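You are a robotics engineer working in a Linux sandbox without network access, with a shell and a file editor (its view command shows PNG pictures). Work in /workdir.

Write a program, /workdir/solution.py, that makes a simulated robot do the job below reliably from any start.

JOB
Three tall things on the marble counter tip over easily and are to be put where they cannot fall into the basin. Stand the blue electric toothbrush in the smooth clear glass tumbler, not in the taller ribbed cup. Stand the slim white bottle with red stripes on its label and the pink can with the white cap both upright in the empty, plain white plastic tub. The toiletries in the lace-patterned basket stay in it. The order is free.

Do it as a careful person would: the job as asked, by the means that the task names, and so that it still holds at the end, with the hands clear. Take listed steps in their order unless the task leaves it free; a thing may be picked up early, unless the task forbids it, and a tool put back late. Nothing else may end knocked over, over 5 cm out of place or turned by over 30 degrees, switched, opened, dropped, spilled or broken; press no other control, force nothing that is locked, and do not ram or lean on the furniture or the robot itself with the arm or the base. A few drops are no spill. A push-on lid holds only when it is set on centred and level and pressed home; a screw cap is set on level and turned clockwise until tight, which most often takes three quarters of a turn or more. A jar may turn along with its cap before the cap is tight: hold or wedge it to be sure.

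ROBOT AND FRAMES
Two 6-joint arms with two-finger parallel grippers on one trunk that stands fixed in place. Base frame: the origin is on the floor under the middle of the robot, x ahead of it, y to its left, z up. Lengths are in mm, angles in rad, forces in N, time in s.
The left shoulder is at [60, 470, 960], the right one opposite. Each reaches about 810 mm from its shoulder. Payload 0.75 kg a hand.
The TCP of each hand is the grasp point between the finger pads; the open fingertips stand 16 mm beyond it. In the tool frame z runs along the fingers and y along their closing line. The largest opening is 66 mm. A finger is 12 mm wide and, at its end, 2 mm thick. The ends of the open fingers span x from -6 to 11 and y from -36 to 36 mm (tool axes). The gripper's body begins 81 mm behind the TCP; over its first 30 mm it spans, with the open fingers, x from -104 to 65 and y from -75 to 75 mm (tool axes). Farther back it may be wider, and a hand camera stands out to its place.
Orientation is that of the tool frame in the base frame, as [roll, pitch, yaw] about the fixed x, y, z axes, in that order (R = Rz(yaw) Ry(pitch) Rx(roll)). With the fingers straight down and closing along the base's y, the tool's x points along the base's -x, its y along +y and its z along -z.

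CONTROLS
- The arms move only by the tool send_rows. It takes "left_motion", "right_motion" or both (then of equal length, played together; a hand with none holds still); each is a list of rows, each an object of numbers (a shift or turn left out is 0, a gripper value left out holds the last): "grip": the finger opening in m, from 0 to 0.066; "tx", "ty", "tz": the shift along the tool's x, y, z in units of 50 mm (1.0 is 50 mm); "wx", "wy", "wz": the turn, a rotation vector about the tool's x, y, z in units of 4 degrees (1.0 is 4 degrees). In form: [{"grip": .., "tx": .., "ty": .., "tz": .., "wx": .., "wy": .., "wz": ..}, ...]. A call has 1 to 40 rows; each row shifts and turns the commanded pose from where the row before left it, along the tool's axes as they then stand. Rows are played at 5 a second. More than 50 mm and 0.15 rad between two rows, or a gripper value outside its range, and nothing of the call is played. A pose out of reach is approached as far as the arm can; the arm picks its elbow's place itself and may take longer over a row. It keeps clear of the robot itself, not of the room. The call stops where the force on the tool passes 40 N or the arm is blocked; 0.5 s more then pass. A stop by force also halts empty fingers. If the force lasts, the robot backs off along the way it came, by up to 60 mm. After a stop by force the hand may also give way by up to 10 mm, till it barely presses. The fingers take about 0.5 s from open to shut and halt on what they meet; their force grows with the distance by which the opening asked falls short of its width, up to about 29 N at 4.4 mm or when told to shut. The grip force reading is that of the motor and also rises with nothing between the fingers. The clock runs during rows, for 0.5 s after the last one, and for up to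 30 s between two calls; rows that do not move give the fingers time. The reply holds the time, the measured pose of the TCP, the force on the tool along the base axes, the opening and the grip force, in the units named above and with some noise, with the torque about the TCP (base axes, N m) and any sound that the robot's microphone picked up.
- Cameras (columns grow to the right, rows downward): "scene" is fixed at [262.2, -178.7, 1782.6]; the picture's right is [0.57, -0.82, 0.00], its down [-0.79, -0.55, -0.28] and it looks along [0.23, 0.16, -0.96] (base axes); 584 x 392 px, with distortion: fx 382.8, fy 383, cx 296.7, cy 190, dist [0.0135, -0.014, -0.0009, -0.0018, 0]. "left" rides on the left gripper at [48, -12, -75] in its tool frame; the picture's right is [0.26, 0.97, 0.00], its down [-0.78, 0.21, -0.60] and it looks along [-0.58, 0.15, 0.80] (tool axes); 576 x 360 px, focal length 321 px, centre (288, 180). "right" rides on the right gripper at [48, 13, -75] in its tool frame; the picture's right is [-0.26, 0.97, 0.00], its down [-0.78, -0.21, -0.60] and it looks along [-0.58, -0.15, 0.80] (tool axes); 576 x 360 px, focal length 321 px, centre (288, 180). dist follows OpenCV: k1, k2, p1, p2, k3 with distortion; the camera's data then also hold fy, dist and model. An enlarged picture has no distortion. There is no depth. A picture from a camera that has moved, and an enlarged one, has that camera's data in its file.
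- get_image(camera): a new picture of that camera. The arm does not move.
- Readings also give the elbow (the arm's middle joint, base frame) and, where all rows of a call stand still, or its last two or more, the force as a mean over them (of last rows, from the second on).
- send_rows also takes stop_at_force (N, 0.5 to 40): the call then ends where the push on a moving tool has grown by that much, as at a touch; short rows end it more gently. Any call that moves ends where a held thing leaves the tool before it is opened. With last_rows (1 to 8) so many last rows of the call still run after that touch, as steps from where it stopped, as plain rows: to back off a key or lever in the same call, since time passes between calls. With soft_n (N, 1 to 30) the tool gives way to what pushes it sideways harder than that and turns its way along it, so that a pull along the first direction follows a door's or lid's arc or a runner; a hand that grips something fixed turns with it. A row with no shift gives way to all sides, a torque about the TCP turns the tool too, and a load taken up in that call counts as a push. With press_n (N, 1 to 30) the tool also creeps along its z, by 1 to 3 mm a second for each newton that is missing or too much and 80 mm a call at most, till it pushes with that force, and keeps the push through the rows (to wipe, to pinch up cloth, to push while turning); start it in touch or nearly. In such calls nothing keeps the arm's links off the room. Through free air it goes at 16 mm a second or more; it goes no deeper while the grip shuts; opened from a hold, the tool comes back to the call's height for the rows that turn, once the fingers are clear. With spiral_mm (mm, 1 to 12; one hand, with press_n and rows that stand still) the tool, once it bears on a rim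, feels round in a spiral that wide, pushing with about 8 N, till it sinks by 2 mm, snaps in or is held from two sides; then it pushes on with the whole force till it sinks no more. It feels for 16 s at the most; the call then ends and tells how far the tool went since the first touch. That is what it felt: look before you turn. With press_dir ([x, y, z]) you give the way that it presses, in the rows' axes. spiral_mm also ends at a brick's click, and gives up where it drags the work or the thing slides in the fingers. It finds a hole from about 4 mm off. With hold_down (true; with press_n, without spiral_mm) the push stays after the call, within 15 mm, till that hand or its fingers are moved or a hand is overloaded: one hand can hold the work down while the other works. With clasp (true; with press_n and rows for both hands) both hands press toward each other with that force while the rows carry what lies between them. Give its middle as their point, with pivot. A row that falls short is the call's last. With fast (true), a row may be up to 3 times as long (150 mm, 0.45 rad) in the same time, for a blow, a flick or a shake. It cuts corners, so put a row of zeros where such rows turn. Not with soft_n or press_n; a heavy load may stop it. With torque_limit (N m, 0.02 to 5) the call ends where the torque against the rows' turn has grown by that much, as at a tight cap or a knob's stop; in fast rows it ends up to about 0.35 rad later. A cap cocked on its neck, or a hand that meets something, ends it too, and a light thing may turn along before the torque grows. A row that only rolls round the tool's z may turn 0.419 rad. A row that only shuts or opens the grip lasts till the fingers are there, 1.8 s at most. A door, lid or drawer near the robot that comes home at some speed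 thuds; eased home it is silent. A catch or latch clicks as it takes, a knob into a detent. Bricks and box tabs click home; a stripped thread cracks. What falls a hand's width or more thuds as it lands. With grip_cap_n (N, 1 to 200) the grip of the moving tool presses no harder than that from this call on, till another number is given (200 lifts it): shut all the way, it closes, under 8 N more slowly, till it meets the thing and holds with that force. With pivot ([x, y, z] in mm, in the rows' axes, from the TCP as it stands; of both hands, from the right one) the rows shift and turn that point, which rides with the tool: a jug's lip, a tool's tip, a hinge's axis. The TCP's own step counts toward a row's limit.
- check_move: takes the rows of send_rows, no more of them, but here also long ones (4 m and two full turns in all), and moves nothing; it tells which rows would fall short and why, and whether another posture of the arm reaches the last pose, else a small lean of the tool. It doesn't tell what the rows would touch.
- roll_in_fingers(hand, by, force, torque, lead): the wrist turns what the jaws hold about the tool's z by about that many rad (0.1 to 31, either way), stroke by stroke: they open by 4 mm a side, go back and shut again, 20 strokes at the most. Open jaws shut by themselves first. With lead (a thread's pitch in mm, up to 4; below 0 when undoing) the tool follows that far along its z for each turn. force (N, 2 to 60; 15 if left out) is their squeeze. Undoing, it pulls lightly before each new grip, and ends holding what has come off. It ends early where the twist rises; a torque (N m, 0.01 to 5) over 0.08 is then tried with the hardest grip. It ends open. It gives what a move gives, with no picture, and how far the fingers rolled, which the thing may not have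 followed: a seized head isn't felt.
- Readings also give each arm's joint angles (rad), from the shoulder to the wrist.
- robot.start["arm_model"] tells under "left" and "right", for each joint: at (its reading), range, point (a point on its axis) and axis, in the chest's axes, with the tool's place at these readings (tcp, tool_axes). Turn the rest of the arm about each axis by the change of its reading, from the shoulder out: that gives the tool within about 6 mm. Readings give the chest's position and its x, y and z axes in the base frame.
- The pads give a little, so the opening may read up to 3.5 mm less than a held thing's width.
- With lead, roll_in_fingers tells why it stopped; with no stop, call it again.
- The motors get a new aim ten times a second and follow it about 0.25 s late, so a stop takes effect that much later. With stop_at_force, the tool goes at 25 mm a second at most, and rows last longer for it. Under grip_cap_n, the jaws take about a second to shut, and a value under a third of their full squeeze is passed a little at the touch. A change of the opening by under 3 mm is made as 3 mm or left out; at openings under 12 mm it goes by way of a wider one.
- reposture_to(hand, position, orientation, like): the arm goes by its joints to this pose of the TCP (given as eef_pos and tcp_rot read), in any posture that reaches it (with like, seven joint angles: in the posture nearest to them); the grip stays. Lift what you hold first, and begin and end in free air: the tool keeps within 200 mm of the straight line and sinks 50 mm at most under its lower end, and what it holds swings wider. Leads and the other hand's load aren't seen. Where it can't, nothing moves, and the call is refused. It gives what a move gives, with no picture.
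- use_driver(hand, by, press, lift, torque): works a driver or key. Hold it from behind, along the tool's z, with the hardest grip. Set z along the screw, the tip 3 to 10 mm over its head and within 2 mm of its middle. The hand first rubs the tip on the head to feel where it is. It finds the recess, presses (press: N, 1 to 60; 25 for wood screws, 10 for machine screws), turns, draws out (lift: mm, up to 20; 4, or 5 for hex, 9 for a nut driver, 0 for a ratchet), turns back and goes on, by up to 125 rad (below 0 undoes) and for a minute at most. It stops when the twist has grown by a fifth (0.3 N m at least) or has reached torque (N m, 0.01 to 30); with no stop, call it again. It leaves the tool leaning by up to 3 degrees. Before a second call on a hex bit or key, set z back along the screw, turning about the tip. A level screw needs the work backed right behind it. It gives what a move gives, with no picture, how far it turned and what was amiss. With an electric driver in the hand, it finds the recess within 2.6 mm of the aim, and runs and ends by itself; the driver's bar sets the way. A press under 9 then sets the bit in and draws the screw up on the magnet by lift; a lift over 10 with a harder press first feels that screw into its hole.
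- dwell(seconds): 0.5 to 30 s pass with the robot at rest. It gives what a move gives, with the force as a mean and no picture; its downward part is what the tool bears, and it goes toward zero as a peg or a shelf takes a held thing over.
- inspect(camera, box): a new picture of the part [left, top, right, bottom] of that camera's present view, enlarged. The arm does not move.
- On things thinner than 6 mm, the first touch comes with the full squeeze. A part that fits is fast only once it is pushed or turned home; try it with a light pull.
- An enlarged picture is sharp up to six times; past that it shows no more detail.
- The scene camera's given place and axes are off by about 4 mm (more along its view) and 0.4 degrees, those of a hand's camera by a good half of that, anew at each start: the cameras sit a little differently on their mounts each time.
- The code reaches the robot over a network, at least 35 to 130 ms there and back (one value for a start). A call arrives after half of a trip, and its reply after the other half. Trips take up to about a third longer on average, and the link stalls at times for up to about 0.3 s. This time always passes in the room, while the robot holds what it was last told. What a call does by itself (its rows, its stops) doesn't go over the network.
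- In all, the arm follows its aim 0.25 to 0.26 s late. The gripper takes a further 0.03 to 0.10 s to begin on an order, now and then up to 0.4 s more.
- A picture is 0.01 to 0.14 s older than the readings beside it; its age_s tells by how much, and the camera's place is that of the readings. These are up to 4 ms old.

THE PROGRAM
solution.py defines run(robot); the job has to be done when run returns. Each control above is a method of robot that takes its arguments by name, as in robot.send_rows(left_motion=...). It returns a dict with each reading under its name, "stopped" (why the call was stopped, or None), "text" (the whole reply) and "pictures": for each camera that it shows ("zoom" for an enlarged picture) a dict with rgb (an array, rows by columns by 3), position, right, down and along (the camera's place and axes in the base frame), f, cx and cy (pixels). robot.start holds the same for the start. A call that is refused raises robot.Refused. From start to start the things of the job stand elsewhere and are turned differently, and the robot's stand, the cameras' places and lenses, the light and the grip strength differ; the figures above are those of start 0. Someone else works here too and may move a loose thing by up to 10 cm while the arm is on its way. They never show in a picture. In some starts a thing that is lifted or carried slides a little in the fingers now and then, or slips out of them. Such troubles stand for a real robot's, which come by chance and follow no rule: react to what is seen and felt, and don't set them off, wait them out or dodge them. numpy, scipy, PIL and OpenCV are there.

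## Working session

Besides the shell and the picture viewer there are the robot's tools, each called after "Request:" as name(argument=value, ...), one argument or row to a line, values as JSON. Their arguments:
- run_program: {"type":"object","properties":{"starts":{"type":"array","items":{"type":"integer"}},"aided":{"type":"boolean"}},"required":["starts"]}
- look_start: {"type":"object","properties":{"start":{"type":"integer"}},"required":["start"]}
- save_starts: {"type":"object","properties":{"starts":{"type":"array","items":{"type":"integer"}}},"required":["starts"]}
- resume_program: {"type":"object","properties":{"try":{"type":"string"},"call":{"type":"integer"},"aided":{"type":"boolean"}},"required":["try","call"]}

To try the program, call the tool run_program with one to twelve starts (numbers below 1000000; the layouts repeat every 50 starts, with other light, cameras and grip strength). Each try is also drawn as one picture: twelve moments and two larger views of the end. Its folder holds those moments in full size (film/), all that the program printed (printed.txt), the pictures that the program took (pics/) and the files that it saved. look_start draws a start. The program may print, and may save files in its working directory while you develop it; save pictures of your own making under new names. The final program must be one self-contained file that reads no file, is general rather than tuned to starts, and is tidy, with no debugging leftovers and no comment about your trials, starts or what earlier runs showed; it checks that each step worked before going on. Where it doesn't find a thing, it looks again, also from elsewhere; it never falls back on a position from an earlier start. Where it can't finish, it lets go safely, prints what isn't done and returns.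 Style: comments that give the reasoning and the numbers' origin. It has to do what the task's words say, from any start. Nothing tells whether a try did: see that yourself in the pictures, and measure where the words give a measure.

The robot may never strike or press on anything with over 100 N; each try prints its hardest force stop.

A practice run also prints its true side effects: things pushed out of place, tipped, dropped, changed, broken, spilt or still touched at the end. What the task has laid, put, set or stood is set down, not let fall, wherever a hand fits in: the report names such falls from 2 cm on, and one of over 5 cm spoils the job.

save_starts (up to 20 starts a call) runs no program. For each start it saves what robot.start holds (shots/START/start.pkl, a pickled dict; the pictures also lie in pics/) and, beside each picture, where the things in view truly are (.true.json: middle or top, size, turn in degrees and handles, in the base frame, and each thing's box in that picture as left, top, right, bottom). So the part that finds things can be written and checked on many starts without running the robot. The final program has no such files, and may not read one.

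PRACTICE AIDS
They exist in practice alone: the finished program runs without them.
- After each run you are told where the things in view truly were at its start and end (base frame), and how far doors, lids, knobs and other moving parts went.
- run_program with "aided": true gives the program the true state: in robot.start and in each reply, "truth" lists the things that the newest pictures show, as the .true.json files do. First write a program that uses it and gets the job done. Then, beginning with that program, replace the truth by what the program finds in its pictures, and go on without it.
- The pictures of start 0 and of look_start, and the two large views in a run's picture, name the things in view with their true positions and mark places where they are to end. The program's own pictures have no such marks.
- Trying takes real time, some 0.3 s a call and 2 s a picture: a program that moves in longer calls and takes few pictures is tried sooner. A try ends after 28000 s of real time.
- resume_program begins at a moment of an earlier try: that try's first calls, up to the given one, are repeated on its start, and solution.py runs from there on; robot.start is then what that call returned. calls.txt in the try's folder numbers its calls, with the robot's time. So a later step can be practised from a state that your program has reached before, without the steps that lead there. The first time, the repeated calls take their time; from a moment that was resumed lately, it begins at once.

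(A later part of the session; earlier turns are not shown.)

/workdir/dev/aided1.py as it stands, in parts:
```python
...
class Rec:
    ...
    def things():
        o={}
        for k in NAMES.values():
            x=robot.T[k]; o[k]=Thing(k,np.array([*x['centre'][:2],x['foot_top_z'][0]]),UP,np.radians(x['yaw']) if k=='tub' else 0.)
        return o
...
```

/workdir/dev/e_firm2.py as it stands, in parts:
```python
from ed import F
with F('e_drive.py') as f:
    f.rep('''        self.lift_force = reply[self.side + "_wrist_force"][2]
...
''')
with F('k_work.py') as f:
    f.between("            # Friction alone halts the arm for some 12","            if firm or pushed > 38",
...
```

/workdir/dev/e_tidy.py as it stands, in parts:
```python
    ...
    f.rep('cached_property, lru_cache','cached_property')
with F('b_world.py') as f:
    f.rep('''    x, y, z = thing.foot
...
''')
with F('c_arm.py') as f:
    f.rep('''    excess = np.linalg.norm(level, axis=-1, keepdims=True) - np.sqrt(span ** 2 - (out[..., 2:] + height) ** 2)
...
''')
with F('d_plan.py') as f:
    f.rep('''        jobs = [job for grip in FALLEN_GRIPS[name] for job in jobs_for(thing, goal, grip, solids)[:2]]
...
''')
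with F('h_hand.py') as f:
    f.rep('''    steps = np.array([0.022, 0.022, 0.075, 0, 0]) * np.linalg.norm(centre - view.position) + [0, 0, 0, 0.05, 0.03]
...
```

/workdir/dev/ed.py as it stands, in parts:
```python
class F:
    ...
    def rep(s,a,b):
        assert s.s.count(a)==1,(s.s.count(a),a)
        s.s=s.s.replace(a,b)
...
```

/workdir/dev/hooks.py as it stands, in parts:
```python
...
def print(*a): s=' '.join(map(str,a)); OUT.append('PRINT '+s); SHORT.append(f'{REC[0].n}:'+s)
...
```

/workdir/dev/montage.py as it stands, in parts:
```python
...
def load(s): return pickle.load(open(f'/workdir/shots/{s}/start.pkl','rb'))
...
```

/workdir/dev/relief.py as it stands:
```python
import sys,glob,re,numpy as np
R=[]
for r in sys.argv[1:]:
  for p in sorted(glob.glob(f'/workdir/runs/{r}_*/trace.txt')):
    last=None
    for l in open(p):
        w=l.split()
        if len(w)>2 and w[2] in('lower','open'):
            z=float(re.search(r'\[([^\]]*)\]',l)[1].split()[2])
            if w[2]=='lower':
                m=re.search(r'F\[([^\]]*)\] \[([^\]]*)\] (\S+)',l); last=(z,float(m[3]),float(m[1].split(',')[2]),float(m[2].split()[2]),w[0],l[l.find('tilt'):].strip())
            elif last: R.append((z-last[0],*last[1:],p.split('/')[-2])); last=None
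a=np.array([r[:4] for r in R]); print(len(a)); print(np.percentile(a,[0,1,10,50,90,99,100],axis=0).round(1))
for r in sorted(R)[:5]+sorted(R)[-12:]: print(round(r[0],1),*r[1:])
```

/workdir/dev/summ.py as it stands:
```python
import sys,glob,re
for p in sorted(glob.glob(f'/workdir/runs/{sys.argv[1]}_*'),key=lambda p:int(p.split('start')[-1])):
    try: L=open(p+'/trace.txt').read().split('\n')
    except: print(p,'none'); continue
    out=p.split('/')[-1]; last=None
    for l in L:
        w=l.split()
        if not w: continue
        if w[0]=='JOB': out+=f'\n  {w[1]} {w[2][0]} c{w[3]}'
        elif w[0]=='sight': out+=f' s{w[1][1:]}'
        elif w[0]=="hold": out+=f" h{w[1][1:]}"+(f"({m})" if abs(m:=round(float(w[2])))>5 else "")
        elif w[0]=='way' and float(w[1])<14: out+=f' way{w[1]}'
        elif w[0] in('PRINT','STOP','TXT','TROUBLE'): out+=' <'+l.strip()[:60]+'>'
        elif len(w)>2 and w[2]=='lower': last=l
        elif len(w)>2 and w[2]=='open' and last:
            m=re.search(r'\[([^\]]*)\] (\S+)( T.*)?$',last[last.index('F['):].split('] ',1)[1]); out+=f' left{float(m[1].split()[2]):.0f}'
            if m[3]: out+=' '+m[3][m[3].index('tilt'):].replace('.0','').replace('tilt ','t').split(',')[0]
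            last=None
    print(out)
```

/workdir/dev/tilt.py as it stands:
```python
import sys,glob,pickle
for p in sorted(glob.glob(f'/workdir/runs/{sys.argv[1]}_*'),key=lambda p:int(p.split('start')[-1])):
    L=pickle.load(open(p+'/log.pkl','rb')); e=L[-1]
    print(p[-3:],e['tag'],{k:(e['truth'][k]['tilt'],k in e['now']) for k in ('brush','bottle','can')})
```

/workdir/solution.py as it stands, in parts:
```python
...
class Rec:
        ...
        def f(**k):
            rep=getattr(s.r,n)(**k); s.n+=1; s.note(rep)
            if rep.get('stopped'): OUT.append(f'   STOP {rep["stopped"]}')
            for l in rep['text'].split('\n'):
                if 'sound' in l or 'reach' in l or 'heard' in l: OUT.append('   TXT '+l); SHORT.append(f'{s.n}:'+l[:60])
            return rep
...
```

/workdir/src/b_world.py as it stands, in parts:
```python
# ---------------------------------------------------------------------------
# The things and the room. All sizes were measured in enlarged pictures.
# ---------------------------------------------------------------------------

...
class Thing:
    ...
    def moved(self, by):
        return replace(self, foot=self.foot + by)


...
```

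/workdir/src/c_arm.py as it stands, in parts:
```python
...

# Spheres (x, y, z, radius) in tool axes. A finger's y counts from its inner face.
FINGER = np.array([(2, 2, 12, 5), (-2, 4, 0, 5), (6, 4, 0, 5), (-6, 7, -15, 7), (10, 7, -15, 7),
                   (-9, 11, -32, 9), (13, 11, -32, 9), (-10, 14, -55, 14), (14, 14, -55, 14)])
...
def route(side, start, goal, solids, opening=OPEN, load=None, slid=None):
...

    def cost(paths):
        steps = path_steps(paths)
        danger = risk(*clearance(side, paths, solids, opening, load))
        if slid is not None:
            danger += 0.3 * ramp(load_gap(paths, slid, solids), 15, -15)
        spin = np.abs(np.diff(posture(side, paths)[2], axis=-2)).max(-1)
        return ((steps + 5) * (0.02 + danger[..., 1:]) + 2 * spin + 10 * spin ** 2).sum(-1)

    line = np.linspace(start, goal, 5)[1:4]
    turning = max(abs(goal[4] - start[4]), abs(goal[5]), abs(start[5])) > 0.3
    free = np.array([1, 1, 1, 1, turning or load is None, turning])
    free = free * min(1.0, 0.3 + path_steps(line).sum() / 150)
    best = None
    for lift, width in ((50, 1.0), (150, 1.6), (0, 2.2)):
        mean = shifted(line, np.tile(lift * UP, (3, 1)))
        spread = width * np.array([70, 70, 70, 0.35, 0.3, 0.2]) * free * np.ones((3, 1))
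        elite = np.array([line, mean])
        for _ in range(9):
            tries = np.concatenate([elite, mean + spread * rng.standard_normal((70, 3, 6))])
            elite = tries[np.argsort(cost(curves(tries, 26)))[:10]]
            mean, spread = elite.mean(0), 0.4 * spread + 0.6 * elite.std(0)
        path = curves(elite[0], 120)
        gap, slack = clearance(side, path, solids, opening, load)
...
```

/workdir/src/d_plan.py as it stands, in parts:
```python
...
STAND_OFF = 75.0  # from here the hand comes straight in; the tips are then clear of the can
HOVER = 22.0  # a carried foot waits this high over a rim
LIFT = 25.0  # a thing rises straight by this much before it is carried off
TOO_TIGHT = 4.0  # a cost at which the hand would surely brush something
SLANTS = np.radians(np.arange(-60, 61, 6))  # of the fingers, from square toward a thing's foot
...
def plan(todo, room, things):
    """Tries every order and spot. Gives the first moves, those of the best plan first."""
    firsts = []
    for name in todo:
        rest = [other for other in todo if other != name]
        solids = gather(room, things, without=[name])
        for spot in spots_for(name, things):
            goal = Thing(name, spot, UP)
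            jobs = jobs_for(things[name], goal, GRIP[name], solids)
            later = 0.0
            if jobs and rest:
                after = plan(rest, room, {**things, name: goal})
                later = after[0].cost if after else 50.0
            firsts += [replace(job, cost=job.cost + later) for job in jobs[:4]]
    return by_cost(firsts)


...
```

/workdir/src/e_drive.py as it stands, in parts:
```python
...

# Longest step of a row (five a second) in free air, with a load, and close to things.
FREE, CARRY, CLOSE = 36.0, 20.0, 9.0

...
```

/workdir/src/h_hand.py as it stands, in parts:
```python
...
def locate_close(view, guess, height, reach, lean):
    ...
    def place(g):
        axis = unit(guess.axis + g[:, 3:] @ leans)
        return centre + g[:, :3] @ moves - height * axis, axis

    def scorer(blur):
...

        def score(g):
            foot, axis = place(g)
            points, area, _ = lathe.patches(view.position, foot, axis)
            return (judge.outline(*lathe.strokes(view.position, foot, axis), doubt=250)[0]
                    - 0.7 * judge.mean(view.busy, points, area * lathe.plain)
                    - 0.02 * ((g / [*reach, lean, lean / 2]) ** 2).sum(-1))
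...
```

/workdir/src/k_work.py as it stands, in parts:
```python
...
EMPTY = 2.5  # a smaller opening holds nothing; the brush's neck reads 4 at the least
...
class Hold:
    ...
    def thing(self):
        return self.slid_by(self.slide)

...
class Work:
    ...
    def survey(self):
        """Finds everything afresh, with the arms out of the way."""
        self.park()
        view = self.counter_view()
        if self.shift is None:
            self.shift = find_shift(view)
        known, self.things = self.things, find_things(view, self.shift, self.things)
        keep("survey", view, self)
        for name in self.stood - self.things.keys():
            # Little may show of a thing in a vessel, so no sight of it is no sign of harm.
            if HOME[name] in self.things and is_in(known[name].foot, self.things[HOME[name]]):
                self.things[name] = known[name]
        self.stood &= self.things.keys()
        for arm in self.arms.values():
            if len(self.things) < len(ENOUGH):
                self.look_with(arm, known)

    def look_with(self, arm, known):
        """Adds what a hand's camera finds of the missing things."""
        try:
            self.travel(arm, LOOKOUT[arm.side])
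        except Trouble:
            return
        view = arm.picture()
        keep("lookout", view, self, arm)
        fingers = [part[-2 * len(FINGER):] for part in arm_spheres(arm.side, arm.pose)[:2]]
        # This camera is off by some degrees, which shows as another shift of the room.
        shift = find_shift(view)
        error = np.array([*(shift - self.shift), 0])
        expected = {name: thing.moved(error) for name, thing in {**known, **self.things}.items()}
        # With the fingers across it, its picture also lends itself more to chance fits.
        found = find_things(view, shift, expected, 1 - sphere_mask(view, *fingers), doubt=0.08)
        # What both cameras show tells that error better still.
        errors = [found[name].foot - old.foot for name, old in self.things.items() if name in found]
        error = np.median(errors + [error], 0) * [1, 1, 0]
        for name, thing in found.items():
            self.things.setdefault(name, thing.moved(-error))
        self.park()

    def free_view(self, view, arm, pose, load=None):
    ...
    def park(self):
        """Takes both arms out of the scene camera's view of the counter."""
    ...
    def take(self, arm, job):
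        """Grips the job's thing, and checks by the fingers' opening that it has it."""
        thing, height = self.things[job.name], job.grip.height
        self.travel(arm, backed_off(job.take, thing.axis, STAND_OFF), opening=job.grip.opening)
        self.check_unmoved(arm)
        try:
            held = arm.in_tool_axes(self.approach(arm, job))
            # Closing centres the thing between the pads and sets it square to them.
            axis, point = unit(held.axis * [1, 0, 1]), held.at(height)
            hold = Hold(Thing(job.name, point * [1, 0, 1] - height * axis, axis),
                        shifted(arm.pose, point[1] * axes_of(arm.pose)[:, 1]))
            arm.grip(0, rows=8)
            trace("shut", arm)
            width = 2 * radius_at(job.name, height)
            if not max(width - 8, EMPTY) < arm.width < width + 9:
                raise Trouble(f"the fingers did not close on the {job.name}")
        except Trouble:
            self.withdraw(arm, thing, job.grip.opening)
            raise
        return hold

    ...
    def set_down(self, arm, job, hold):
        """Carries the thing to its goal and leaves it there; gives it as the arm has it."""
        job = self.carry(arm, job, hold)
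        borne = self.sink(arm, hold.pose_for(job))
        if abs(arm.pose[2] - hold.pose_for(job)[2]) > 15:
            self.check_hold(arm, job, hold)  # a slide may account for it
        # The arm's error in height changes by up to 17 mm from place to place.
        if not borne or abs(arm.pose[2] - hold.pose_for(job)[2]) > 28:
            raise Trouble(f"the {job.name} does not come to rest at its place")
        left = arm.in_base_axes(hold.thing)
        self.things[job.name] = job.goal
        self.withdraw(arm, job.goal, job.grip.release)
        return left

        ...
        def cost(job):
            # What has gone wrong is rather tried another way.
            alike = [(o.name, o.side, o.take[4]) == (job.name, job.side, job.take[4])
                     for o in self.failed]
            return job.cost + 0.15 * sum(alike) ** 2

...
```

Request:
run_program(
  starts=[163,164,165,166,167,168,169,170,171,172,174,175],
  aided=true,
)

```text
start 163: the program ran to its end; ended at 299 s after 211 calls; force stops 0; side effects: none; picture: runs/022_start163/film.png
truly, at the start (base frame, mm): electric toothbrush middle [459.0, -79.0, 1002.0], turned -31.0 degrees; tooth glass top [552.0, -147.0, 907.0], turned -49.0 degrees; colour developer bottle middle [525.0, 200.0, 966.0], turned 163.0 degrees; white plastic tub top [488.0, 52.0, 899.0], turned 179.0 degrees; hair mousse can middle [596.0, -9.0, 985.0], turned 102.0 degrees; electric toothbrush head middle [453.0, -89.0, 1103.0], turned to 0.0 degrees (shut 0.0, open 360.0); electric toothbrush button middle [449.0, -96.0, 985.0], slid to -0.0 (shut 0.0, open 4.0); white plastic tub middle [488.0, 52.0, 934.0], turned 179.0 degrees; tooth glass middle [552.0, -147.0, 941.0],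 turned -49.0 degrees
truly, at the end (base frame, mm): electric toothbrush middle [550.0, -148.0, 1014.0], turned -38.0 degrees; colour developer bottle middle [472.0, 88.0, 970.0], turned 139.0 degrees; white plastic tub top [488.0, 52.0, 899.0], turned 179.0 degrees; hair mousse can middle [504.0, 19.0, 989.0], turned 110.0 degrees; electric toothbrush head middle [543.0, -158.0, 1115.0], turned to 0.0 degrees (shut 0.0, open 360.0); white plastic tub middle [488.0, 52.0, 934.0], turned 179.0 degrees; electric toothbrush button middle [538.0, -164.0, 997.0], slid to -0.0 (shut 0.0, open 4.0)
truly, parts that move: electric toothbrush head turns from 0 (shut) to 360 (open) degrees: 0 at the start, 0 to 0 on the way, 0 at the end; electric toothbrush button slides from 0 (shut) to 4 (open) mm: -0 at the start, -0 to -0 on the way, -0 at the end; basin hot tap turns from 0 (shut) to 180 (open) degrees: 0 at the start, 0 to 0 on the way, 0 at the end; basin plug rod slides from 0 (shut) to 20 (open) mm: -0 at the start, -0 to -0 on the way, -0 at the end
cpu 92 132:the bottle slid in the fingers; looking again | 162:the bottle slid in the fingers; looking again

start 164: the program ran to its end; ended at 211 s after 148 calls; force stops 0; side effects: none; picture: runs/022_start164/film.png
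truly, at the start (base frame, mm): electric toothbrush middle [385.0, -126.0, 1002.0], turned -84.0 degrees; colour developer bottle middle [504.0, 118.0, 966.0], turned 37.0 degrees; white plastic tub top [500.0, -20.0, 899.0], turned 180.0 degrees; hair mousse can middle [613.0, -53.0, 985.0], turned 169.0 degrees; electric toothbrush head middle [373.0, -127.0, 1103.0], turned to -0.0 degrees (shut 0.0, open 360.0); electric toothbrush button middle [366.0, -128.0, 985.0], slid to -0.0 (shut 0.0, open 4.0); white plastic tub middle [500.0, -20.0, 934.0], turned 180.0 degrees; washing machine half load key middle [181.0, -779.0, 768.0], slid to -0.0 (shut 0.0, open 4.0); tooth glass middle [510.0, -161.0, 941.0], turned -113.0 degrees
truly, at the end (base frame, mm): electric toothbrush middle [509.0, -163.0, 1014.0], turned -94.0 degrees; tooth glass top [510.0, -161.0, 907.0], turned -113.0 degrees; colour developer bottle middle [485.0, 12.0, 970.0], turned 20.0 degrees; white plastic tub top [500.0, -20.0, 899.0], turned 180.0 degrees; hair mousse can middle [514.0, -43.0, 989.0], turned -170.0 degrees; electric toothbrush head middle [497.0, -163.0, 1115.0], turned to 0.0 degrees (shut 0.0, open 360.0); electric toothbrush button middle [490.0, -162.0, 997.0], slid to -0.0 (shut 0.0, open 4.0); tooth glass middle [510.0, -161.0, 941.0], turned -113.0 degrees
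truly, parts that move: electric toothbrush head turns from 0 (shut) to 360 (open) degrees: -0 at the start, -0 to -0 on the way, 0 at the end; electric toothbrush button slides from 0 (shut) to 4 (open) mm: -0 at the start, -0 to -0 on the way, -0 at the end; washing machine half load key slides from 0 (shut) to 4 (open) mm: -0 at the start, -0 to -0 on the way, -0 at the end; basin hot tap turns from 0 (shut) to 180 (open) degrees: 0 at the start, 0 to 0 on the way, 0 at the end; basin plug rod slides from 0 (shut) to 20 (open) mm: -0 at the start, -0 to -0 on the way, -0 at the end; basin plug slides from 0 (shut) to 8 (open) mm: 8 at the start, 8 to 8 on the way, 8 at the end
cpu 58

start 165: the program ran to its end; ended at 213 s after 153 calls; force stops 0; side effects: none; picture: runs/022_start165/film.png
truly, at the start (base frame, mm): electric toothbrush middle [497.0, -159.0, 1002.0], turned -156.0 degrees; tooth glass top [594.0, -184.0, 907.0], turned 146.0 degrees; colour developer bottle middle [595.0, 217.0, 966.0], turned -113.0 degrees; white plastic tub top [500.0, 18.0, 899.0], turned 139.0 degrees; hair mousse can middle [635.0, -60.0, 985.0], turned -163.0 degrees; white plastic tub middle [500.0, 18.0, 934.0], turned 139.0 degrees; electric toothbrush head middle [492.0, -148.0, 1103.0], turned to -0.0 degrees (shut 0.0, open 360.0); washing machine power key middle [221.0, -779.0, 768.0], slid to -0.0 (shut 0.0, open 4.0); washing machine half load key middle [181.0, -779.0, 768.0], slid to -0.0 (shut 0.0, open 4.0)
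truly, at the end (base frame, mm): electric toothbrush middle [593.0, -186.0, 1014.0], turned -165.0 degrees; colour developer bottle middle [531.0, 26.0, 970.0], turned -150.0 degrees; white plastic tub top [500.0, 18.0, 899.0], turned 139.0 degrees; hair mousse can middle [473.0, 1.0, 989.0], turned -155.0 degrees; door thumb turn middle [-267.0, -358.0, 1007.0], turned to -0.0 degrees (shut 0.0, open 90.0)
truly, parts that move: electric toothbrush head turns from 0 (shut) to 360 (open) degrees: -0 at the start, -0 to -0 on the way, 0 at the end; washing machine power key slides from 0 (shut) to 4 (open) mm: -0 at the start, -0 to -0 on the way, -0 at the end; washing machine half load key slides from 0 (shut) to 4 (open) mm: -0 at the start, -0 to -0 on the way, -0 at the end; door thumb turn turns from 0 (shut) to 90 (open) degrees: -0 at the start, -0 to -0 on the way, -0 at the end; basin plug slides from 0 (shut) to 8 (open) mm: 8 at the start, 8 to 8 on the way, 8 at the end; basin hot tap turns from 0 (shut) to 180 (open) degrees: 0 at the start, 0 to 0 on the way, 0 at the end; basin plug rod slides from 0 (shut) to 20 (open) mm: -0 at the start, -0 to -0 on the way, -0 at the end; electric toothbrush button slides from 0 (shut) to 4 (open) mm: -0 at the start, -0 to -0 on the way, -0 at the end
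cpu 63

start 166: the program ran to its end; ended at 206 s after 151 calls; force stops 0; side effects: none; picture: runs/022_start166/film.png
truly, at the start (base frame, mm): electric toothbrush middle [523.0, -113.0, 1002.0], turned 169.0 degrees; tooth glass top [600.0, -110.0, 907.0], turned -180.0 degrees; colour developer bottle middle [533.0, 242.0, 966.0], turned -62.0 degrees; white plastic tub top [478.0, 17.0, 899.0], turned -87.0 degrees; hair mousse can middle [605.0, 81.0, 985.0], turned 3.0 degrees; white plastic tub middle [478.0, 17.0, 934.0], turned -87.0 degrees; electric toothbrush head middle [525.0, -101.0, 1103.0], turned to -0.0 degrees (shut 0.0, open 360.0); washing machine half load key middle [182.0, -729.0, 768.0], slid to -0.0 (shut 0.0, open 4.0); hair gel tube middle [712.0, 114.0, 1015.0], turned -135.0 degrees; deodorant stick middle [714.0, 193.0, 985.0], turned -110.0 degrees; tooth glass middle [600.0, -110.0, 941.0], turned -180.0 degrees; dental floss card middle [719.0, 258.0, 968.0], turned -95.0 degrees
truly, at the end (base frame, mm): electric toothbrush middle [599.0, -109.0, 1014.0], turned 169.0 degrees; tooth glass top [600.0, -110.0, 907.0], turned -180.0 degrees; colour developer bottle middle [441.0, 21.0, 970.0], turned -96.0 degrees; hair mousse can middle [508.0, 2.0, 989.0], turned -11.0 degrees; door thumb turn middle [-267.0, -309.0, 1007.0], turned to -0.0 degrees (shut 0.0, open 90.0); door lever middle [-321.0, -271.0, 1100.0], turned to -0.0 degrees (shut 0.0, open 35.0); white plastic tub middle [478.0, 17.0, 934.0], turned -87.0 degrees
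truly, parts that move: electric toothbrush head turns from 0 (shut) to 360 (open) degrees: -0 at the start, -0 to -0 on the way, -0 at the end; washing machine half load key slides from 0 (shut) to 4 (open) mm: -0 at the start, -0 to -0 on the way, -0 at the end; door thumb turn turns from 0 (shut) to 90 (open) degrees: -0 at the start, -0 to -0 on the way, -0 at the end; door lever turns from 0 (shut) to 35 (open) degrees: -0 at the start, -0 to -0 on the way, -0 at the end; electric toothbrush button slides from 0 (shut) to 4 (open) mm: -0 at the start, -0 to -0 on the way, -0 at the end; basin plug slides from 0 (shut) to 8 (open) mm: 8 at the start, 8 to 8 on the way, 8 at the end; basin hot tap turns from 0 (shut) to 180 (open) degrees: 0 at the start, 0 to 0 on the way, 0 at the end
cpu 56

start 167: the program ran to its end; ended at 247 s after 182 calls; force stops 0; side effects: none; picture: runs/022_start167/film.png
truly, at the start (base frame, mm): electric toothbrush middle [438.0, -202.0, 1002.0], turned -41.0 degrees; tooth glass top [536.0, -188.0, 907.0], turned -88.0 degrees; colour developer bottle middle [598.0, 136.0, 966.0], turned 37.0 degrees; white plastic tub top [452.0, -39.0, 899.0], turned 58.0 degrees; hair mousse can middle [613.0, -27.0, 985.0], turned -78.0 degrees; white plastic tub middle [452.0, -39.0, 934.0], turned 58.0 degrees; electric toothbrush head middle [430.0, -211.0, 1103.0], turned to -0.0 degrees (shut 0.0, open 360.0); electric toothbrush button middle [425.0, -217.0, 985.0], slid to -0.0 (shut 0.0, open 4.0); tooth glass middle [536.0, -188.0, 941.0], turned -88.0 degrees; hair gel tube middle [712.0, 64.0, 1015.0], turned -135.0 degrees
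truly, at the end (base frame, mm): electric toothbrush middle [534.0, -192.0, 1014.0], turned -29.0 degrees; colour developer bottle middle [423.0, -36.0, 970.0], turned 14.0 degrees; white plastic tub top [452.0, -40.0, 899.0], turned 58.0 degrees; hair mousse can middle [487.0, -44.0, 989.0], turned -80.0 degrees; electric toothbrush head middle [528.0, -203.0, 1115.0], turned to 79.6 degrees (shut 0.0, open 360.0); white plastic tub middle [452.0, -40.0, 934.0], turned 58.0 degrees; electric toothbrush button middle [524.0, -209.0, 997.0], slid to -0.0 (shut 0.0, open 4.0)
truly, parts that move: electric toothbrush head turns from 0 (shut) to 360 (open) degrees: -0 at the start, -0 to 79.6 on the way, 79.6 at the end; electric toothbrush button slides from 0 (shut) to 4 (open) mm: -0 at the start, -0 to -0 on the way, -0 at the end; basin hot tap turns from 0 (shut) to 180 (open) degrees: 0 at the start, 0 to 0 on the way, 0 at the end; basin plug rod slides from 0 (shut) to 20 (open) mm: -0 at the start, -0 to -0 on the way, -0 at the end
cpu 67 36:the brush slid in the fingers; looking again

start 168: the program ran to its end; ended at 232 s after 158 calls; force stops 0; side effects: none; picture: runs/022_start168/film.png
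truly, at the start (base frame, mm): electric toothbrush middle [526.0, -219.0, 1002.0], turned 87.0 degrees; tooth glass top [599.0, -245.0, 907.0], turned 1.0 degrees; colour developer bottle middle [548.0, 102.0, 966.0], turned 126.0 degrees; white plastic tub top [482.0, -105.0, 899.0], turned 97.0 degrees; hair mousse can middle [706.0, -152.0, 985.0], turned -77.0 degrees; white plastic tub middle [482.0, -105.0, 934.0], turned 97.0 degrees; washing machine half load key middle [182.0, -879.0, 768.0], slid to -0.0 (shut 0.0, open 4.0); electric toothbrush head middle [538.0, -220.0, 1103.0], turned to 0.0 degrees (shut 0.0, open 360.0)
truly, at the end (base frame, mm): electric toothbrush middle [598.0, -245.0, 1014.0], turned 81.0 degrees; colour developer bottle middle [517.0, -85.0, 970.0], turned 81.0 degrees; white plastic tub top [481.0, -105.0, 899.0], turned 97.0 degrees; hair mousse can middle [461.0, -121.0, 989.0], turned -72.0 degrees; white plastic tub middle [481.0, -105.0, 934.0], turned 97.0 degrees
truly, parts that move: washing machine half load key slides from 0 (shut) to 4 (open) mm: -0 at the start, -0 to -0 on the way, -0 at the end; electric toothbrush head turns from 0 (shut) to 360 (open) degrees: 0 at the start, 0 to 0 on the way, 0 at the end; electric toothbrush button slides from 0 (shut) to 4 (open) mm: -0 at the start, -0 to -0 on the way, -0 at the end; basin hot tap turns from 0 (shut) to 180 (open) degrees: 0 at the start, 0 to 0 on the way, 0 at the end
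cpu 73

start 169: the program ran to its end; ended at 218 s after 151 calls; force stops 0; side effects: none; picture: runs/022_start169/film.png
truly, at the start (base frame, mm): electric toothbrush middle [399.0, -92.0, 1002.0], turned 104.0 degrees; tooth glass top [501.0, -101.0, 907.0], turned -32.0 degrees; colour developer bottle middle [577.0, 269.0, 966.0], turned -89.0 degrees; white plastic tub top [488.0, 74.0, 899.0], turned 152.0 degrees; hair mousse can middle [613.0, -17.0, 985.0], turned -102.0 degrees; electric toothbrush head middle [411.0, -89.0, 1103.0], turned to 0.0 degrees (shut 0.0, open 360.0); white plastic tub middle [488.0, 74.0, 934.0], turned 152.0 degrees; tooth glass middle [501.0, -101.0, 941.0], turned -32.0 degrees; washing machine power key middle [222.0, -729.0, 768.0], slid to -0.0 (shut 0.0, open 4.0); washing machine half load key middle [182.0, -729.0, 768.0], slid to -0.0 (shut 0.0, open 4.0)
truly, at the end (base frame, mm): electric toothbrush middle [499.0, -102.0, 1014.0], turned 96.0 degrees; tooth glass top [501.0, -101.0, 907.0], turned -32.0 degrees; colour developer bottle middle [466.0, 54.0, 970.0], turned -96.0 degrees; white plastic tub top [488.0, 74.0, 899.0], turned 152.0 degrees; hair mousse can middle [524.0, 94.0, 989.0], turned -81.0 degrees; electric toothbrush head middle [511.0, -101.0, 1115.0], turned to 0.0 degrees (shut 0.0, open 360.0); tooth glass middle [501.0, -101.0, 941.0], turned -32.0 degrees; white plastic tub middle [488.0, 74.0, 934.0], turned 152.0 degrees
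truly, parts that move: electric toothbrush head turns from 0 (shut) to 360 (open) degrees: 0 at the start, 0 to 0 on the way, 0 at the end; washing machine power key slides from 0 (shut) to 4 (open) mm: -0 at the start, -0 to -0 on the way, -0 at the end; washing machine half load key slides from 0 (shut) to 4 (open) mm: -0 at the start, -0 to -0 on the way, -0 at the end; door thumb turn turns from 0 (shut) to 90 (open) degrees: -0 at the start, -0 to -0 on the way, -0 at the end; electric toothbrush button slides from 0 (shut) to 4 (open) mm: -0 at the start, -0 to -0 on the way, -0 at the end; basin hot tap turns from 0 (shut) to 180 (open) degrees: 0 at the start, 0 to 0 on the way, 0 at the end
cpu 68

start 170: the program ran to its end; ended at 221 s after 164 calls; force stops 0; side effects: none; picture: runs/022_start170/film.png
truly, at the start (base frame, mm): electric toothbrush middle [517.0, -86.0, 1002.0], turned -176.0 degrees; tooth glass top [600.0, -110.0, 907.0], turned 180.0 degrees; colour developer bottle middle [506.0, 180.0, 966.0], turned 0.0 degrees; white plastic tub top [513.0, 62.0, 899.0], turned 79.0 degrees; hair mousse can middle [684.0, -74.0, 985.0], turned 37.0 degrees; electric toothbrush head middle [516.0, -74.0, 1103.0], turned to 0.0 degrees (shut 0.0, open 360.0); electric toothbrush button middle [516.0, -67.0, 985.0], slid to -0.0 (shut 0.0, open 4.0); white plastic tub middle [513.0, 62.0, 934.0], turned 79.0 degrees; tooth glass middle [600.0, -110.0, 941.0], turned 180.0 degrees
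truly, at the end (base frame, mm): electric toothbrush middle [603.0, -110.0, 1014.0], turned -176.0 degrees; colour developer bottle middle [546.0, 68.0, 970.0], turned -16.0 degrees; white plastic tub top [512.0, 62.0, 899.0], turned 79.0 degrees; hair mousse can middle [480.0, 62.0, 989.0], turned 28.0 degrees
truly, parts that move: electric toothbrush head turns from 0 (shut) to 360 (open) degrees: 0 at the start, 0 to 0 on the way, 0 at the end; electric toothbrush button slides from 0 (shut) to 4 (open) mm: -0 at the start, -0 to -0 on the way, -0 at the end; basin hot tap turns from 0 (shut) to 180 (open) degrees: 0 at the start, 0 to 0 on the way, 0 at the end; basin plug rod slides from 0 (shut) to 20 (open) mm: -0 at the start, -0 to -0 on the way, -0 at the end
cpu 59

start 171: the program ran to its end; ended at 221 s after 149 calls; force stops 0; side effects: none; picture: runs/022_start171/film.png
truly, at the start (base frame, mm): electric toothbrush middle [437.0, -147.0, 1002.0], turned 44.0 degrees; tooth glass top [572.0, -178.0, 907.0], turned 175.0 degrees; colour developer bottle middle [610.0, 254.0, 966.0], turned 150.0 degrees; white plastic tub top [488.0, -16.0, 899.0], turned -20.0 degrees; hair mousse can middle [684.0, -71.0, 985.0], turned 56.0 degrees; electric toothbrush head middle [445.0, -156.0, 1103.0], turned to -0.0 degrees (shut 0.0, open 360.0); electric toothbrush button middle [450.0, -161.0, 985.0], slid to -0.0 (shut 0.0, open 4.0); white plastic tub middle [488.0, -16.0, 934.0], turned -20.0 degrees; tooth glass middle [572.0, -178.0, 941.0], turned 175.0 degrees; hair gel tube middle [712.0, 64.0, 1015.0], turned -135.0 degrees
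truly, at the end (base frame, mm): electric toothbrush middle [566.0, -177.0, 1014.0], turned 39.0 degrees; tooth glass top [572.0, -178.0, 907.0], turned 175.0 degrees; colour developer bottle middle [507.0, 1.0, 970.0], turned 114.0 degrees; white plastic tub top [487.0, -18.0, 899.0], turned -20.0 degrees; hair mousse can middle [471.0, -59.0, 989.0], turned 16.0 degrees
truly, parts that move: electric toothbrush head turns from 0 (shut) to 360 (open) degrees: -0 at the start, -0 to -0 on the way, -0 at the end; electric toothbrush button slides from 0 (shut) to 4 (open) mm: -0 at the start, -0 to -0 on the way, -0 at the end; basin hot tap turns from 0 (shut) to 180 (open) degrees: 0 at the start, 0 to 0 on the way, 0 at the end; basin plug slides from 0 (shut) to 8 (open) mm: 8 at the start, 8 to 8 on the way, 8 at the end; basin plug rod slides from 0 (shut) to 20 (open) mm: -0 at the start, -0 to -0 on the way, -0 at the end
cpu 70

start 172: the program ran to its end; ended at 199 s after 147 calls; force stops 0; side effects: none; picture: runs/022_start172/film.png
truly, at the start (base frame, mm): electric toothbrush middle [382.0, -191.0, 1002.0], turned -46.0 degrees; tooth glass top [535.0, -258.0, 907.0], turned 28.0 degrees; colour developer bottle middle [533.0, 55.0, 966.0], turned -128.0 degrees; hair mousse can middle [638.0, -145.0, 985.0], turned -118.0 degrees; electric toothbrush head middle [373.0, -200.0, 1103.0], turned to 0.0 degrees (shut 0.0, open 360.0); electric toothbrush button middle [368.0, -205.0, 985.0], slid to -0.0 (shut 0.0, open 4.0); tooth glass middle [535.0, -258.0, 941.0], turned 28.0 degrees; white plastic tub middle [508.0, -64.0, 934.0], turned -94.0 degrees; deodorant stick middle [714.0, 93.0, 985.0], turned -110.0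 degrees; hair gel tube middle [712.0, 14.0, 1015.0], turned -135.0 degrees
truly, at the end (base frame, mm): electric toothbrush middle [531.0, -259.0, 1014.0], turned -69.0 degrees; tooth glass top [535.0, -258.0, 907.0], turned 28.0 degrees; colour developer bottle middle [483.0, -49.0, 970.0], turned -137.0 degrees; hair mousse can middle [541.0, -76.0, 989.0], turned -102.0 degrees; electric toothbrush head middle [520.0, -263.0, 1115.0], turned to 0.0 degrees (shut 0.0, open 360.0); electric toothbrush button middle [513.0, -265.0, 997.0], slid to -0.0 (shut 0.0, open 4.0); white plastic tub middle [508.0, -64.0, 934.0], turned -94.0 degrees
truly, parts that move: electric toothbrush head turns from 0 (shut) to 360 (open) degrees: 0 at the start, 0 to 0 on the way, 0 at the end; electric toothbrush button slides from 0 (shut) to 4 (open) mm: -0 at the start, -0 to -0 on the way, -0 at the end; basin plug rod slides from 0 (shut) to 20 (open) mm: -0 at the start, -0 to -0 on the way, -0 at the end; basin hot tap turns from 0 (shut) to 180 (open) degrees: 0 at the start, 0 to 0 on the way, 0 at the end
cpu 56

start 174: the program ran to its end; ended at 253 s after 154 calls; force stops 0; side effects: none; picture: runs/022_start174/film.png
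truly, at the start (base frame, mm): electric toothbrush middle [408.0, -196.0, 1002.0], turned -107.0 degrees; tooth glass top [566.0, -220.0, 907.0], turned -121.0 degrees; colour developer bottle middle [628.0, 136.0, 966.0], turned -81.0 degrees; white plastic tub top [437.0, -78.0, 899.0], turned -94.0 degrees; hair mousse can middle [704.0, -195.0, 985.0], turned -12.0 degrees; electric toothbrush head middle [397.0, -192.0, 1103.0], turned to -0.0 degrees (shut 0.0, open 360.0); electric toothbrush button middle [390.0, -190.0, 985.0], slid to -0.0 (shut 0.0, open 4.0); white plastic tub middle [437.0, -78.0, 934.0], turned -94.0 degrees; tooth glass middle [566.0, -220.0, 941.0], turned -121.0 degrees; hair gel tube middle [712.0, 14.0, 1015.0], turned -135.0 degrees; deodorant stick middle [714.0, 93.0, 985.0], turned -110.0 degrees
truly, at the end (base frame, mm): electric toothbrush middle [563.0, -221.0, 1014.0], turned -115.0 degrees; tooth glass top [566.0, -220.0, 907.0], turned -121.0 degrees; colour developer bottle middle [413.0, -67.0, 970.0], turned -118.0 degrees; hair mousse can middle [471.0, -103.0, 989.0], turned -35.0 degrees; white plastic tub middle [437.0, -78.0, 934.0], turned -94.0 degrees; electric toothbrush head middle [552.0, -216.0, 1115.0], turned to -0.0 degrees (shut 0.0, open 360.0); electric toothbrush button middle [546.0, -213.0, 997.0], slid to -0.0 (shut 0.0, open 4.0)
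truly, parts that move: electric toothbrush head turns from 0 (shut) to 360 (open) degrees: -0 at the start, -0 to -0 on the way, -0 at the end; electric toothbrush button slides from 0 (shut) to 4 (open) mm: -0 at the start, -0 to -0 on the way, -0 at the end; basin hot tap turns from 0 (shut) to 180 (open) degrees: 0 at the start, 0 to 0 on the way, 0 at the end; basin plug rod slides from 0 (shut) to 20 (open) mm: -0 at the start, -0 to -0 on the way, -0 at the end; basin plug slides from 0 (shut) to 8 (open) mm: 8 at the start, 8 to 8 on the way, 8 at the end
cpu 97

start 175: the program ran to its end; ended at 214 s after 151 calls; force stops 0; side effects: none; picture: runs/022_start175/film.png
truly, at the start (base frame, mm): electric toothbrush middle [399.0, -139.0, 1002.0], turned 162.0 degrees; tooth glass top [494.0, -140.0, 907.0], turned -139.0 degrees; colour developer bottle middle [498.0, 167.0, 966.0], turned -107.0 degrees; white plastic tub top [488.0, 23.0, 899.0], turned -114.0 degrees; hair mousse can middle [702.0, -81.0, 985.0], turned -3.0 degrees; electric toothbrush head middle [403.0, -128.0, 1103.0], turned to -0.0 degrees (shut 0.0, open 360.0); electric toothbrush button middle [405.0, -121.0, 985.0], slid to -0.0 (shut 0.0, open 4.0); tooth glass middle [494.0, -140.0, 941.0], turned -139.0 degrees; white plastic tub middle [488.0, 23.0, 934.0], turned -114.0 degrees
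truly, at the end (base frame, mm): electric toothbrush middle [491.0, -143.0, 1014.0], turned 161.0 degrees; tooth glass top [494.0, -140.0, 907.0], turned -139.0 degrees; colour developer bottle middle [522.0, 23.0, 970.0], turned -122.0 degrees; hair mousse can middle [462.0, 23.0, 989.0], turned -13.0 degrees; electric toothbrush head middle [495.0, -132.0, 1115.0], turned to -0.0 degrees (shut 0.0, open 360.0); electric toothbrush button middle [497.0, -125.0, 997.0], slid to -0.0 (shut 0.0, open 4.0); tooth glass middle [494.0, -140.0, 941.0], turned -139.0 degrees
truly, parts that move: electric toothbrush head turns from 0 (shut) to 360 (open) degrees: -0 at the start, -0 to -0 on the way, -0 at the end; electric toothbrush button slides from 0 (shut) to 4 (open) mm: -0 at the start, -0 to -0 on the way, -0 at the end; basin hot tap turns from 0 (shut) to 180 (open) degrees: 0 at the start, 0 to 0 on the way, 0 at the end; basin plug slides from 0 (shut) to 8 (open) mm: 8 at the start, 8 to 8 on the way, 8 at the end
cpu 69
```

```bash
cd /workdir; python dev/tilt.py 022 | grep -v "{'brush': (0, True), 'bottle': (0, True), 'can': (0, True)}"; python dev/relief.py 022 | sed -n '1,8p;22,30p'; grep -l ' moved' runs/0{10,11,12,13,18,19,20,21,22}_*/{trace,printed}.txt 2>/dev/null; cat dev/pert.py; python dev/summ.py 022 | grep -o 's\.0[0-9]\|s0\.[0-9]*\|h\.0[0-9]\|way[0-9.-]*' | sort | uniq -c
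```

```text
39
[[-6.5 10.   8.1 -4.7]
 [-5.9 11.1  8.4 -4.4]
 [-3.7 13.4  9.9 -1.6]
 [-0.8 14.6 12.3 -0.1]
 [ 0.7 19.1 14.9  3.1]
 [ 3.7 24.6 16.7  9.6]
 [ 4.9 25.1 16.8 11. ]]
1.2 23.9 10.2 1.5 50 tilt 1 z[899.0, 1041.0] 022_start168
1.3 14.9 10.2 1.0 158 tilt 1 z[895.0, 1038.0] 022_start163
1.7 20.0 9.5 -1.2 45 tilt 4 z[898.0, 1044.0] 022_start171
4.9 18.3 9.7 -0.2 127 tilt 2 z[895.0, 1038.0] 022_start163


# ---- practice only: wrong beliefs, as if something had been moved or missed ----
ST={}
_survey=Work.survey; _find=find_things; _unmoved=Work.check_unmoved
def _p_survey(self):
    if 'rng' not in ST:
        ST['rng']=rng=np.random.default_rng(int(abs(self.scene_camera.position[2]*10))); ST['n']=0
        ST['mode']=MODE or str(rng.choice(['thing','vessel','hide'])); ST['at']=int(rng.integers(0,3)) if ST['mode']!='hide' else 0
        if ST['mode']=='hide':
            ST['hide']=str(rng.choice(['bottle','bottle','brush','can','glass','tub'])); print('HIDE',ST['hide'])
    _survey(self); rng=ST['rng']
    if ST['n']==ST['at'] and ST['mode']!='hide':
        job=self.next_job(); name=job.name if ST['mode']=='thing' else HOME[job.name]; old=dict(self.things)
        for _ in range(200):
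            d=rng.uniform(35,100)*heading(rng.uniform(0,7)); t=old[name].moved(d)
            group=[name]+[k for k in HOME if name in RIM and is_in(old[k].foot,old[name])]
            r={'tub':85,'glass':48}.get(name,32)
            if gap_to(gather(fixtures(self.shift),old,group),t.at([r+1]),0)<r or marble_depth(t.foot,self.shift)<r*.7: continue
            self.things={**old,**{k:old[k].moved(d) for k in group}}
            j=self.next_job()
            if j and j.name==job.name: print('WRONG',name,d.round()); ST['skip']=ST['mode']=='vessel'; break
        else: self.things=old
    ST['n']+=1
def find_things(view,shift,known,*a,**k):
    th=_find(view,shift,known,*a,**k)
    if ST.get('hide') and ST['n']==0 and not a: th.pop(ST['hide'],None)
    return th
def _p_unmoved(self,arm):
    if not ST.pop('skip',False): _unmoved(self,arm)
Work.survey=_p_survey; Work.check_unmoved=_p_unmoved
MODE=None
      1 h.08
      2 h.09
      2 way11.95
      1 way12.15
      1 way12.44
      1 way12.73
      1 way13.62
      1 way2.72
      1 way5.04
      1 way5.82
      1 way6.12
      1 way8.40
      1 way8.97
      1 way9.19
```

```bash
cd /workdir; cat > dev/moved.py <<'E'
import sys,glob,pickle,json,numpy as np
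N={'electric toothbrush':'brush','colour developer bottle':'bottle','hair mousse can':'can','white plastic tub':'tub','tooth glass':'glass'}
n=0
for r in sys.argv[1:]:
  for p in sorted(glob.glob(f'/workdir/runs/{r}_*/log.pkl')):
    s=int(p.split('start')[-1].split('/')[0]); n+=1
    T0={N[x['name']]:np.array(x['centre']) for x in json.load(open(f'/workdir/shots/{s%50}/pics/000_scene.true.json'))['things'] if x['name'] in N and 'centre' in x}
    L=pickle.load(open(p,'rb')); taken=set(); told=set()
    for e in L:
        if e['tag']=='held': taken.add(e['name'])
        for k,x in e['truth'].items():
            if k in T0 and k not in taken and k not in told and np.linalg.norm(np.array(x['centre'])-T0[k])>12:
                print(p.split('/')[-2],k,e['tag'],e['n'],e['name'],np.array(x['centre'])-T0[k]); told.add(k)
print(n)
E
python dev/moved.py 011 012 013 018 020 021 022
```

```text
011_start29 glass held 118 brush [-13. -18.  10.]
011_start30 brush held 30 can [-13.   2.   1.]
011_start30 tub held 30 can [-59.  26.   0.]
012_start29 tub held 114 can [-20.   4.   0.]
018_start108 tub sight 52 can [15. -7.  0.]
80
```

```bash
cd /workdir/dev; cat > e_last.py <<'E'
from ed import F
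with F('b_world.py') as f:
    f.rep('''# The things and the room. All sizes were measured in enlarged pictures.
''','''# The things and the room. Overall sizes are the things' known ones; outlines,
# rims and the room's furniture were measured in enlarged pictures.
''')
with F('c_arm.py') as f:
    f.rep('''# Spheres (x, y, z, radius) in tool axes. A finger's y counts from its inner face.
''','''# Spheres (x, y, z, radius) in tool axes, after the gripper's stated sizes.
# A finger's y counts from its inner face.
''')
    f.rep('''    def cost(paths):
        steps''','''    def cost(paths):
        """Length weighted by danger, and quick turns of the wrist's joints, which swing a load."""
        steps''')
    f.rep('''    for lift, width in ((50, 1.0), (150, 1.6), (0, 2.2)):
''','''    for lift, width in ((50, 1.0), (150, 1.6), (0, 2.2)):  # ever wider searches, till one is clear
''')
with F('d_plan.py') as f:
    f.rep('''HOVER = 22.0  # a carried foot waits this high over a rim
LIFT = 25.0  # a thing rises straight by this much before it is carried off
''','''HOVER = 22.0  # of a carried foot over a rim: more than the arm's error in height, which is 17
LIFT = 25.0  # for the same reason, a thing rises straight by this before it is carried off
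''')
    f.rep('''                later = after[0].cost if after else 50.0
''','''                later = after[0].cost if after else 50.0  # dearer than any plan that finishes
''')
with F('e_drive.py') as f:
    f.rep('''# Longest step of a row (five a second) in free air, with a load, and close to things.
''','''# Longest step of a row: 180 mm/s in free air, 100 with a load, and 45 close to things,
# where the arm's lag of 0.25 s then comes to 11 mm.
''')
with F('h_hand.py') as f:
    f.rep('''        def score(g):
            foot, axis = place(g)
''','''        def score(g):
            """Edges along the outline, none within its plain part, and a slight pull to the guess."""
            foot, axis = place(g)
'''.replace("Edges along the outline, none within its plain part, and a slight pull to the guess.","Edges on the outline, none in its plain part, and a slight pull to the guess."))
with F('k_work.py') as f:
    f.rep('''                self.look_with(arm, known)
''','''                self.look_with(arm, known)
                self.park()
''')
    f.rep('''            self.things.setdefault(name, thing.moved(-error))
        self.park()
''','''            self.things.setdefault(name, thing.moved(-error))
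''')
    f.rep('''            if not max(width - 8, EMPTY) < arm.width < width + 9:
''','''            # The pads give by 3.5 mm, and on a taper they may meet it 5 mm narrower or wider.
            if not max(width - 8, EMPTY) < arm.width < width + 9:
''')
    f.rep('''        # The arm's error in height changes by up to 17 mm from place to place.
''','''        # The arm's error in height changes by up to 17 mm from place to place; a foot that
        # has caught a rim is 70 too high.
''')
E
python e_last.py; cd ..; python dev/build.py final; python dev/lint.py; cp -r src /tmp/src_023; grep -n '#' solution.py | grep -i 'start\|trial\|run\b\|runs\|test\|tried\|practice'; sed -n 1,30p solution.py; tail -45 solution.py
```

```text
1909 lines
84:# Lines that run round them, as (height, weight). They are short, but little else tells
234:UPPER_ARM, FOREARM, HAND = 305.9, 300.0, 199.7  # from robot.start["arm_model"]
862:        # that turns away from the camera, and runs round the knots from band to band.
887:            # the very top runs the other way, as it encloses the bright top face.
1225:    light = np.log(view.rgb[..., 0].astype(np.float32) + 16)  # the marble is lightest in red
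1864:            # What has gone wrong is rather tried another way.
"""Stand the toothbrush in the tumbler, and the bottle and the can in the tub.

The program goes round one loop until it sees all three standing in their vessels:

1. With the arms parked, it finds the things by fitting their shapes to an enlarged
   picture of the scene camera; a hand's camera looks for what that does not show.
2. It plans the order, the arm and the grips against a model of the room and the arms.
3. It steers the fingers round one thing by the hand's camera, carries it with a look
   at the hold and at the vessel on the way, and lowers it until it is borne.

Where a step fails, the thing is stood on free marble and the loop begins anew. A thing
that has fallen over is stood up first.

Lengths are in mm, angles in rad, all in the robot's base frame.
"""
import itertools
from dataclasses import dataclass, replace
from functools import cached_property

import cv2
import numpy as np
from scipy.spatial.transform import Rotation

UP = np.array([0.0, 0.0, 1.0])
COUNTER = 895.0  # height of the marble top


class Trouble(Exception):
    """A step did not work; the caller looks again and decides how to go on."""

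            alike = [(o.name, o.side, o.take[4]) == (job.name, job.side, job.take[4])
                     for o in self.failed]
            return job.cost + 0.15 * sum(alike) ** 2

        room = fixtures(self.shift)
        todo = [name for name in self.undone()
                if {name, HOME[name]} <= self.things.keys() and self.failures(name) < 7]
        # Nothing is put into a vessel in which something lies.
        barred = {HOME[name] for name in self.undone() if name in self.things
                  and not self.things[name].upright and in_vessel(self.things[name])}
        ready = [name for name in todo if self.things[name].upright and HOME[name] not in barred]
        jobs = plan(ready, room, self.things)
        for name in todo:
            if not self.things[name].upright:
                # A fallen thing may roll away: it goes first, unless it is hemmed in.
                options = rescues(self.things[name], self.shift, gather(room, self.things, [name]))
                jobs += [replace(job, cost=job.cost - 3) for job in options]
        return min(jobs, key=cost, default=None)

    def do(self):
        """Moves and looks by turns. With no move to make, it looks three times before it ends."""
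        self.survey()
        idle = 0
        for _ in range(18):  # three moves, and five times as many for mishaps
            if not self.undone() or idle > 2:
                break
            job = self.next_job()
            idle = 0 if job else idle + 1
            try:
                if job:
                    self.move(job)
            except Trouble as trouble:
                print(f"{trouble}; looking again")
                self.failed.append(job)
                if isinstance(trouble, Unseen):
                    self.park()
                    del self.things[job.name]  # its old place is to count for nothing
            self.survey()
        for name in self.undone():
            fault = "was not set down" if self.at_home(name) else "is not seen standing"
            print(f"Not done: the {name} {fault} in the {HOME[name]}.")


def run(robot):
    Work(robot).do()
```

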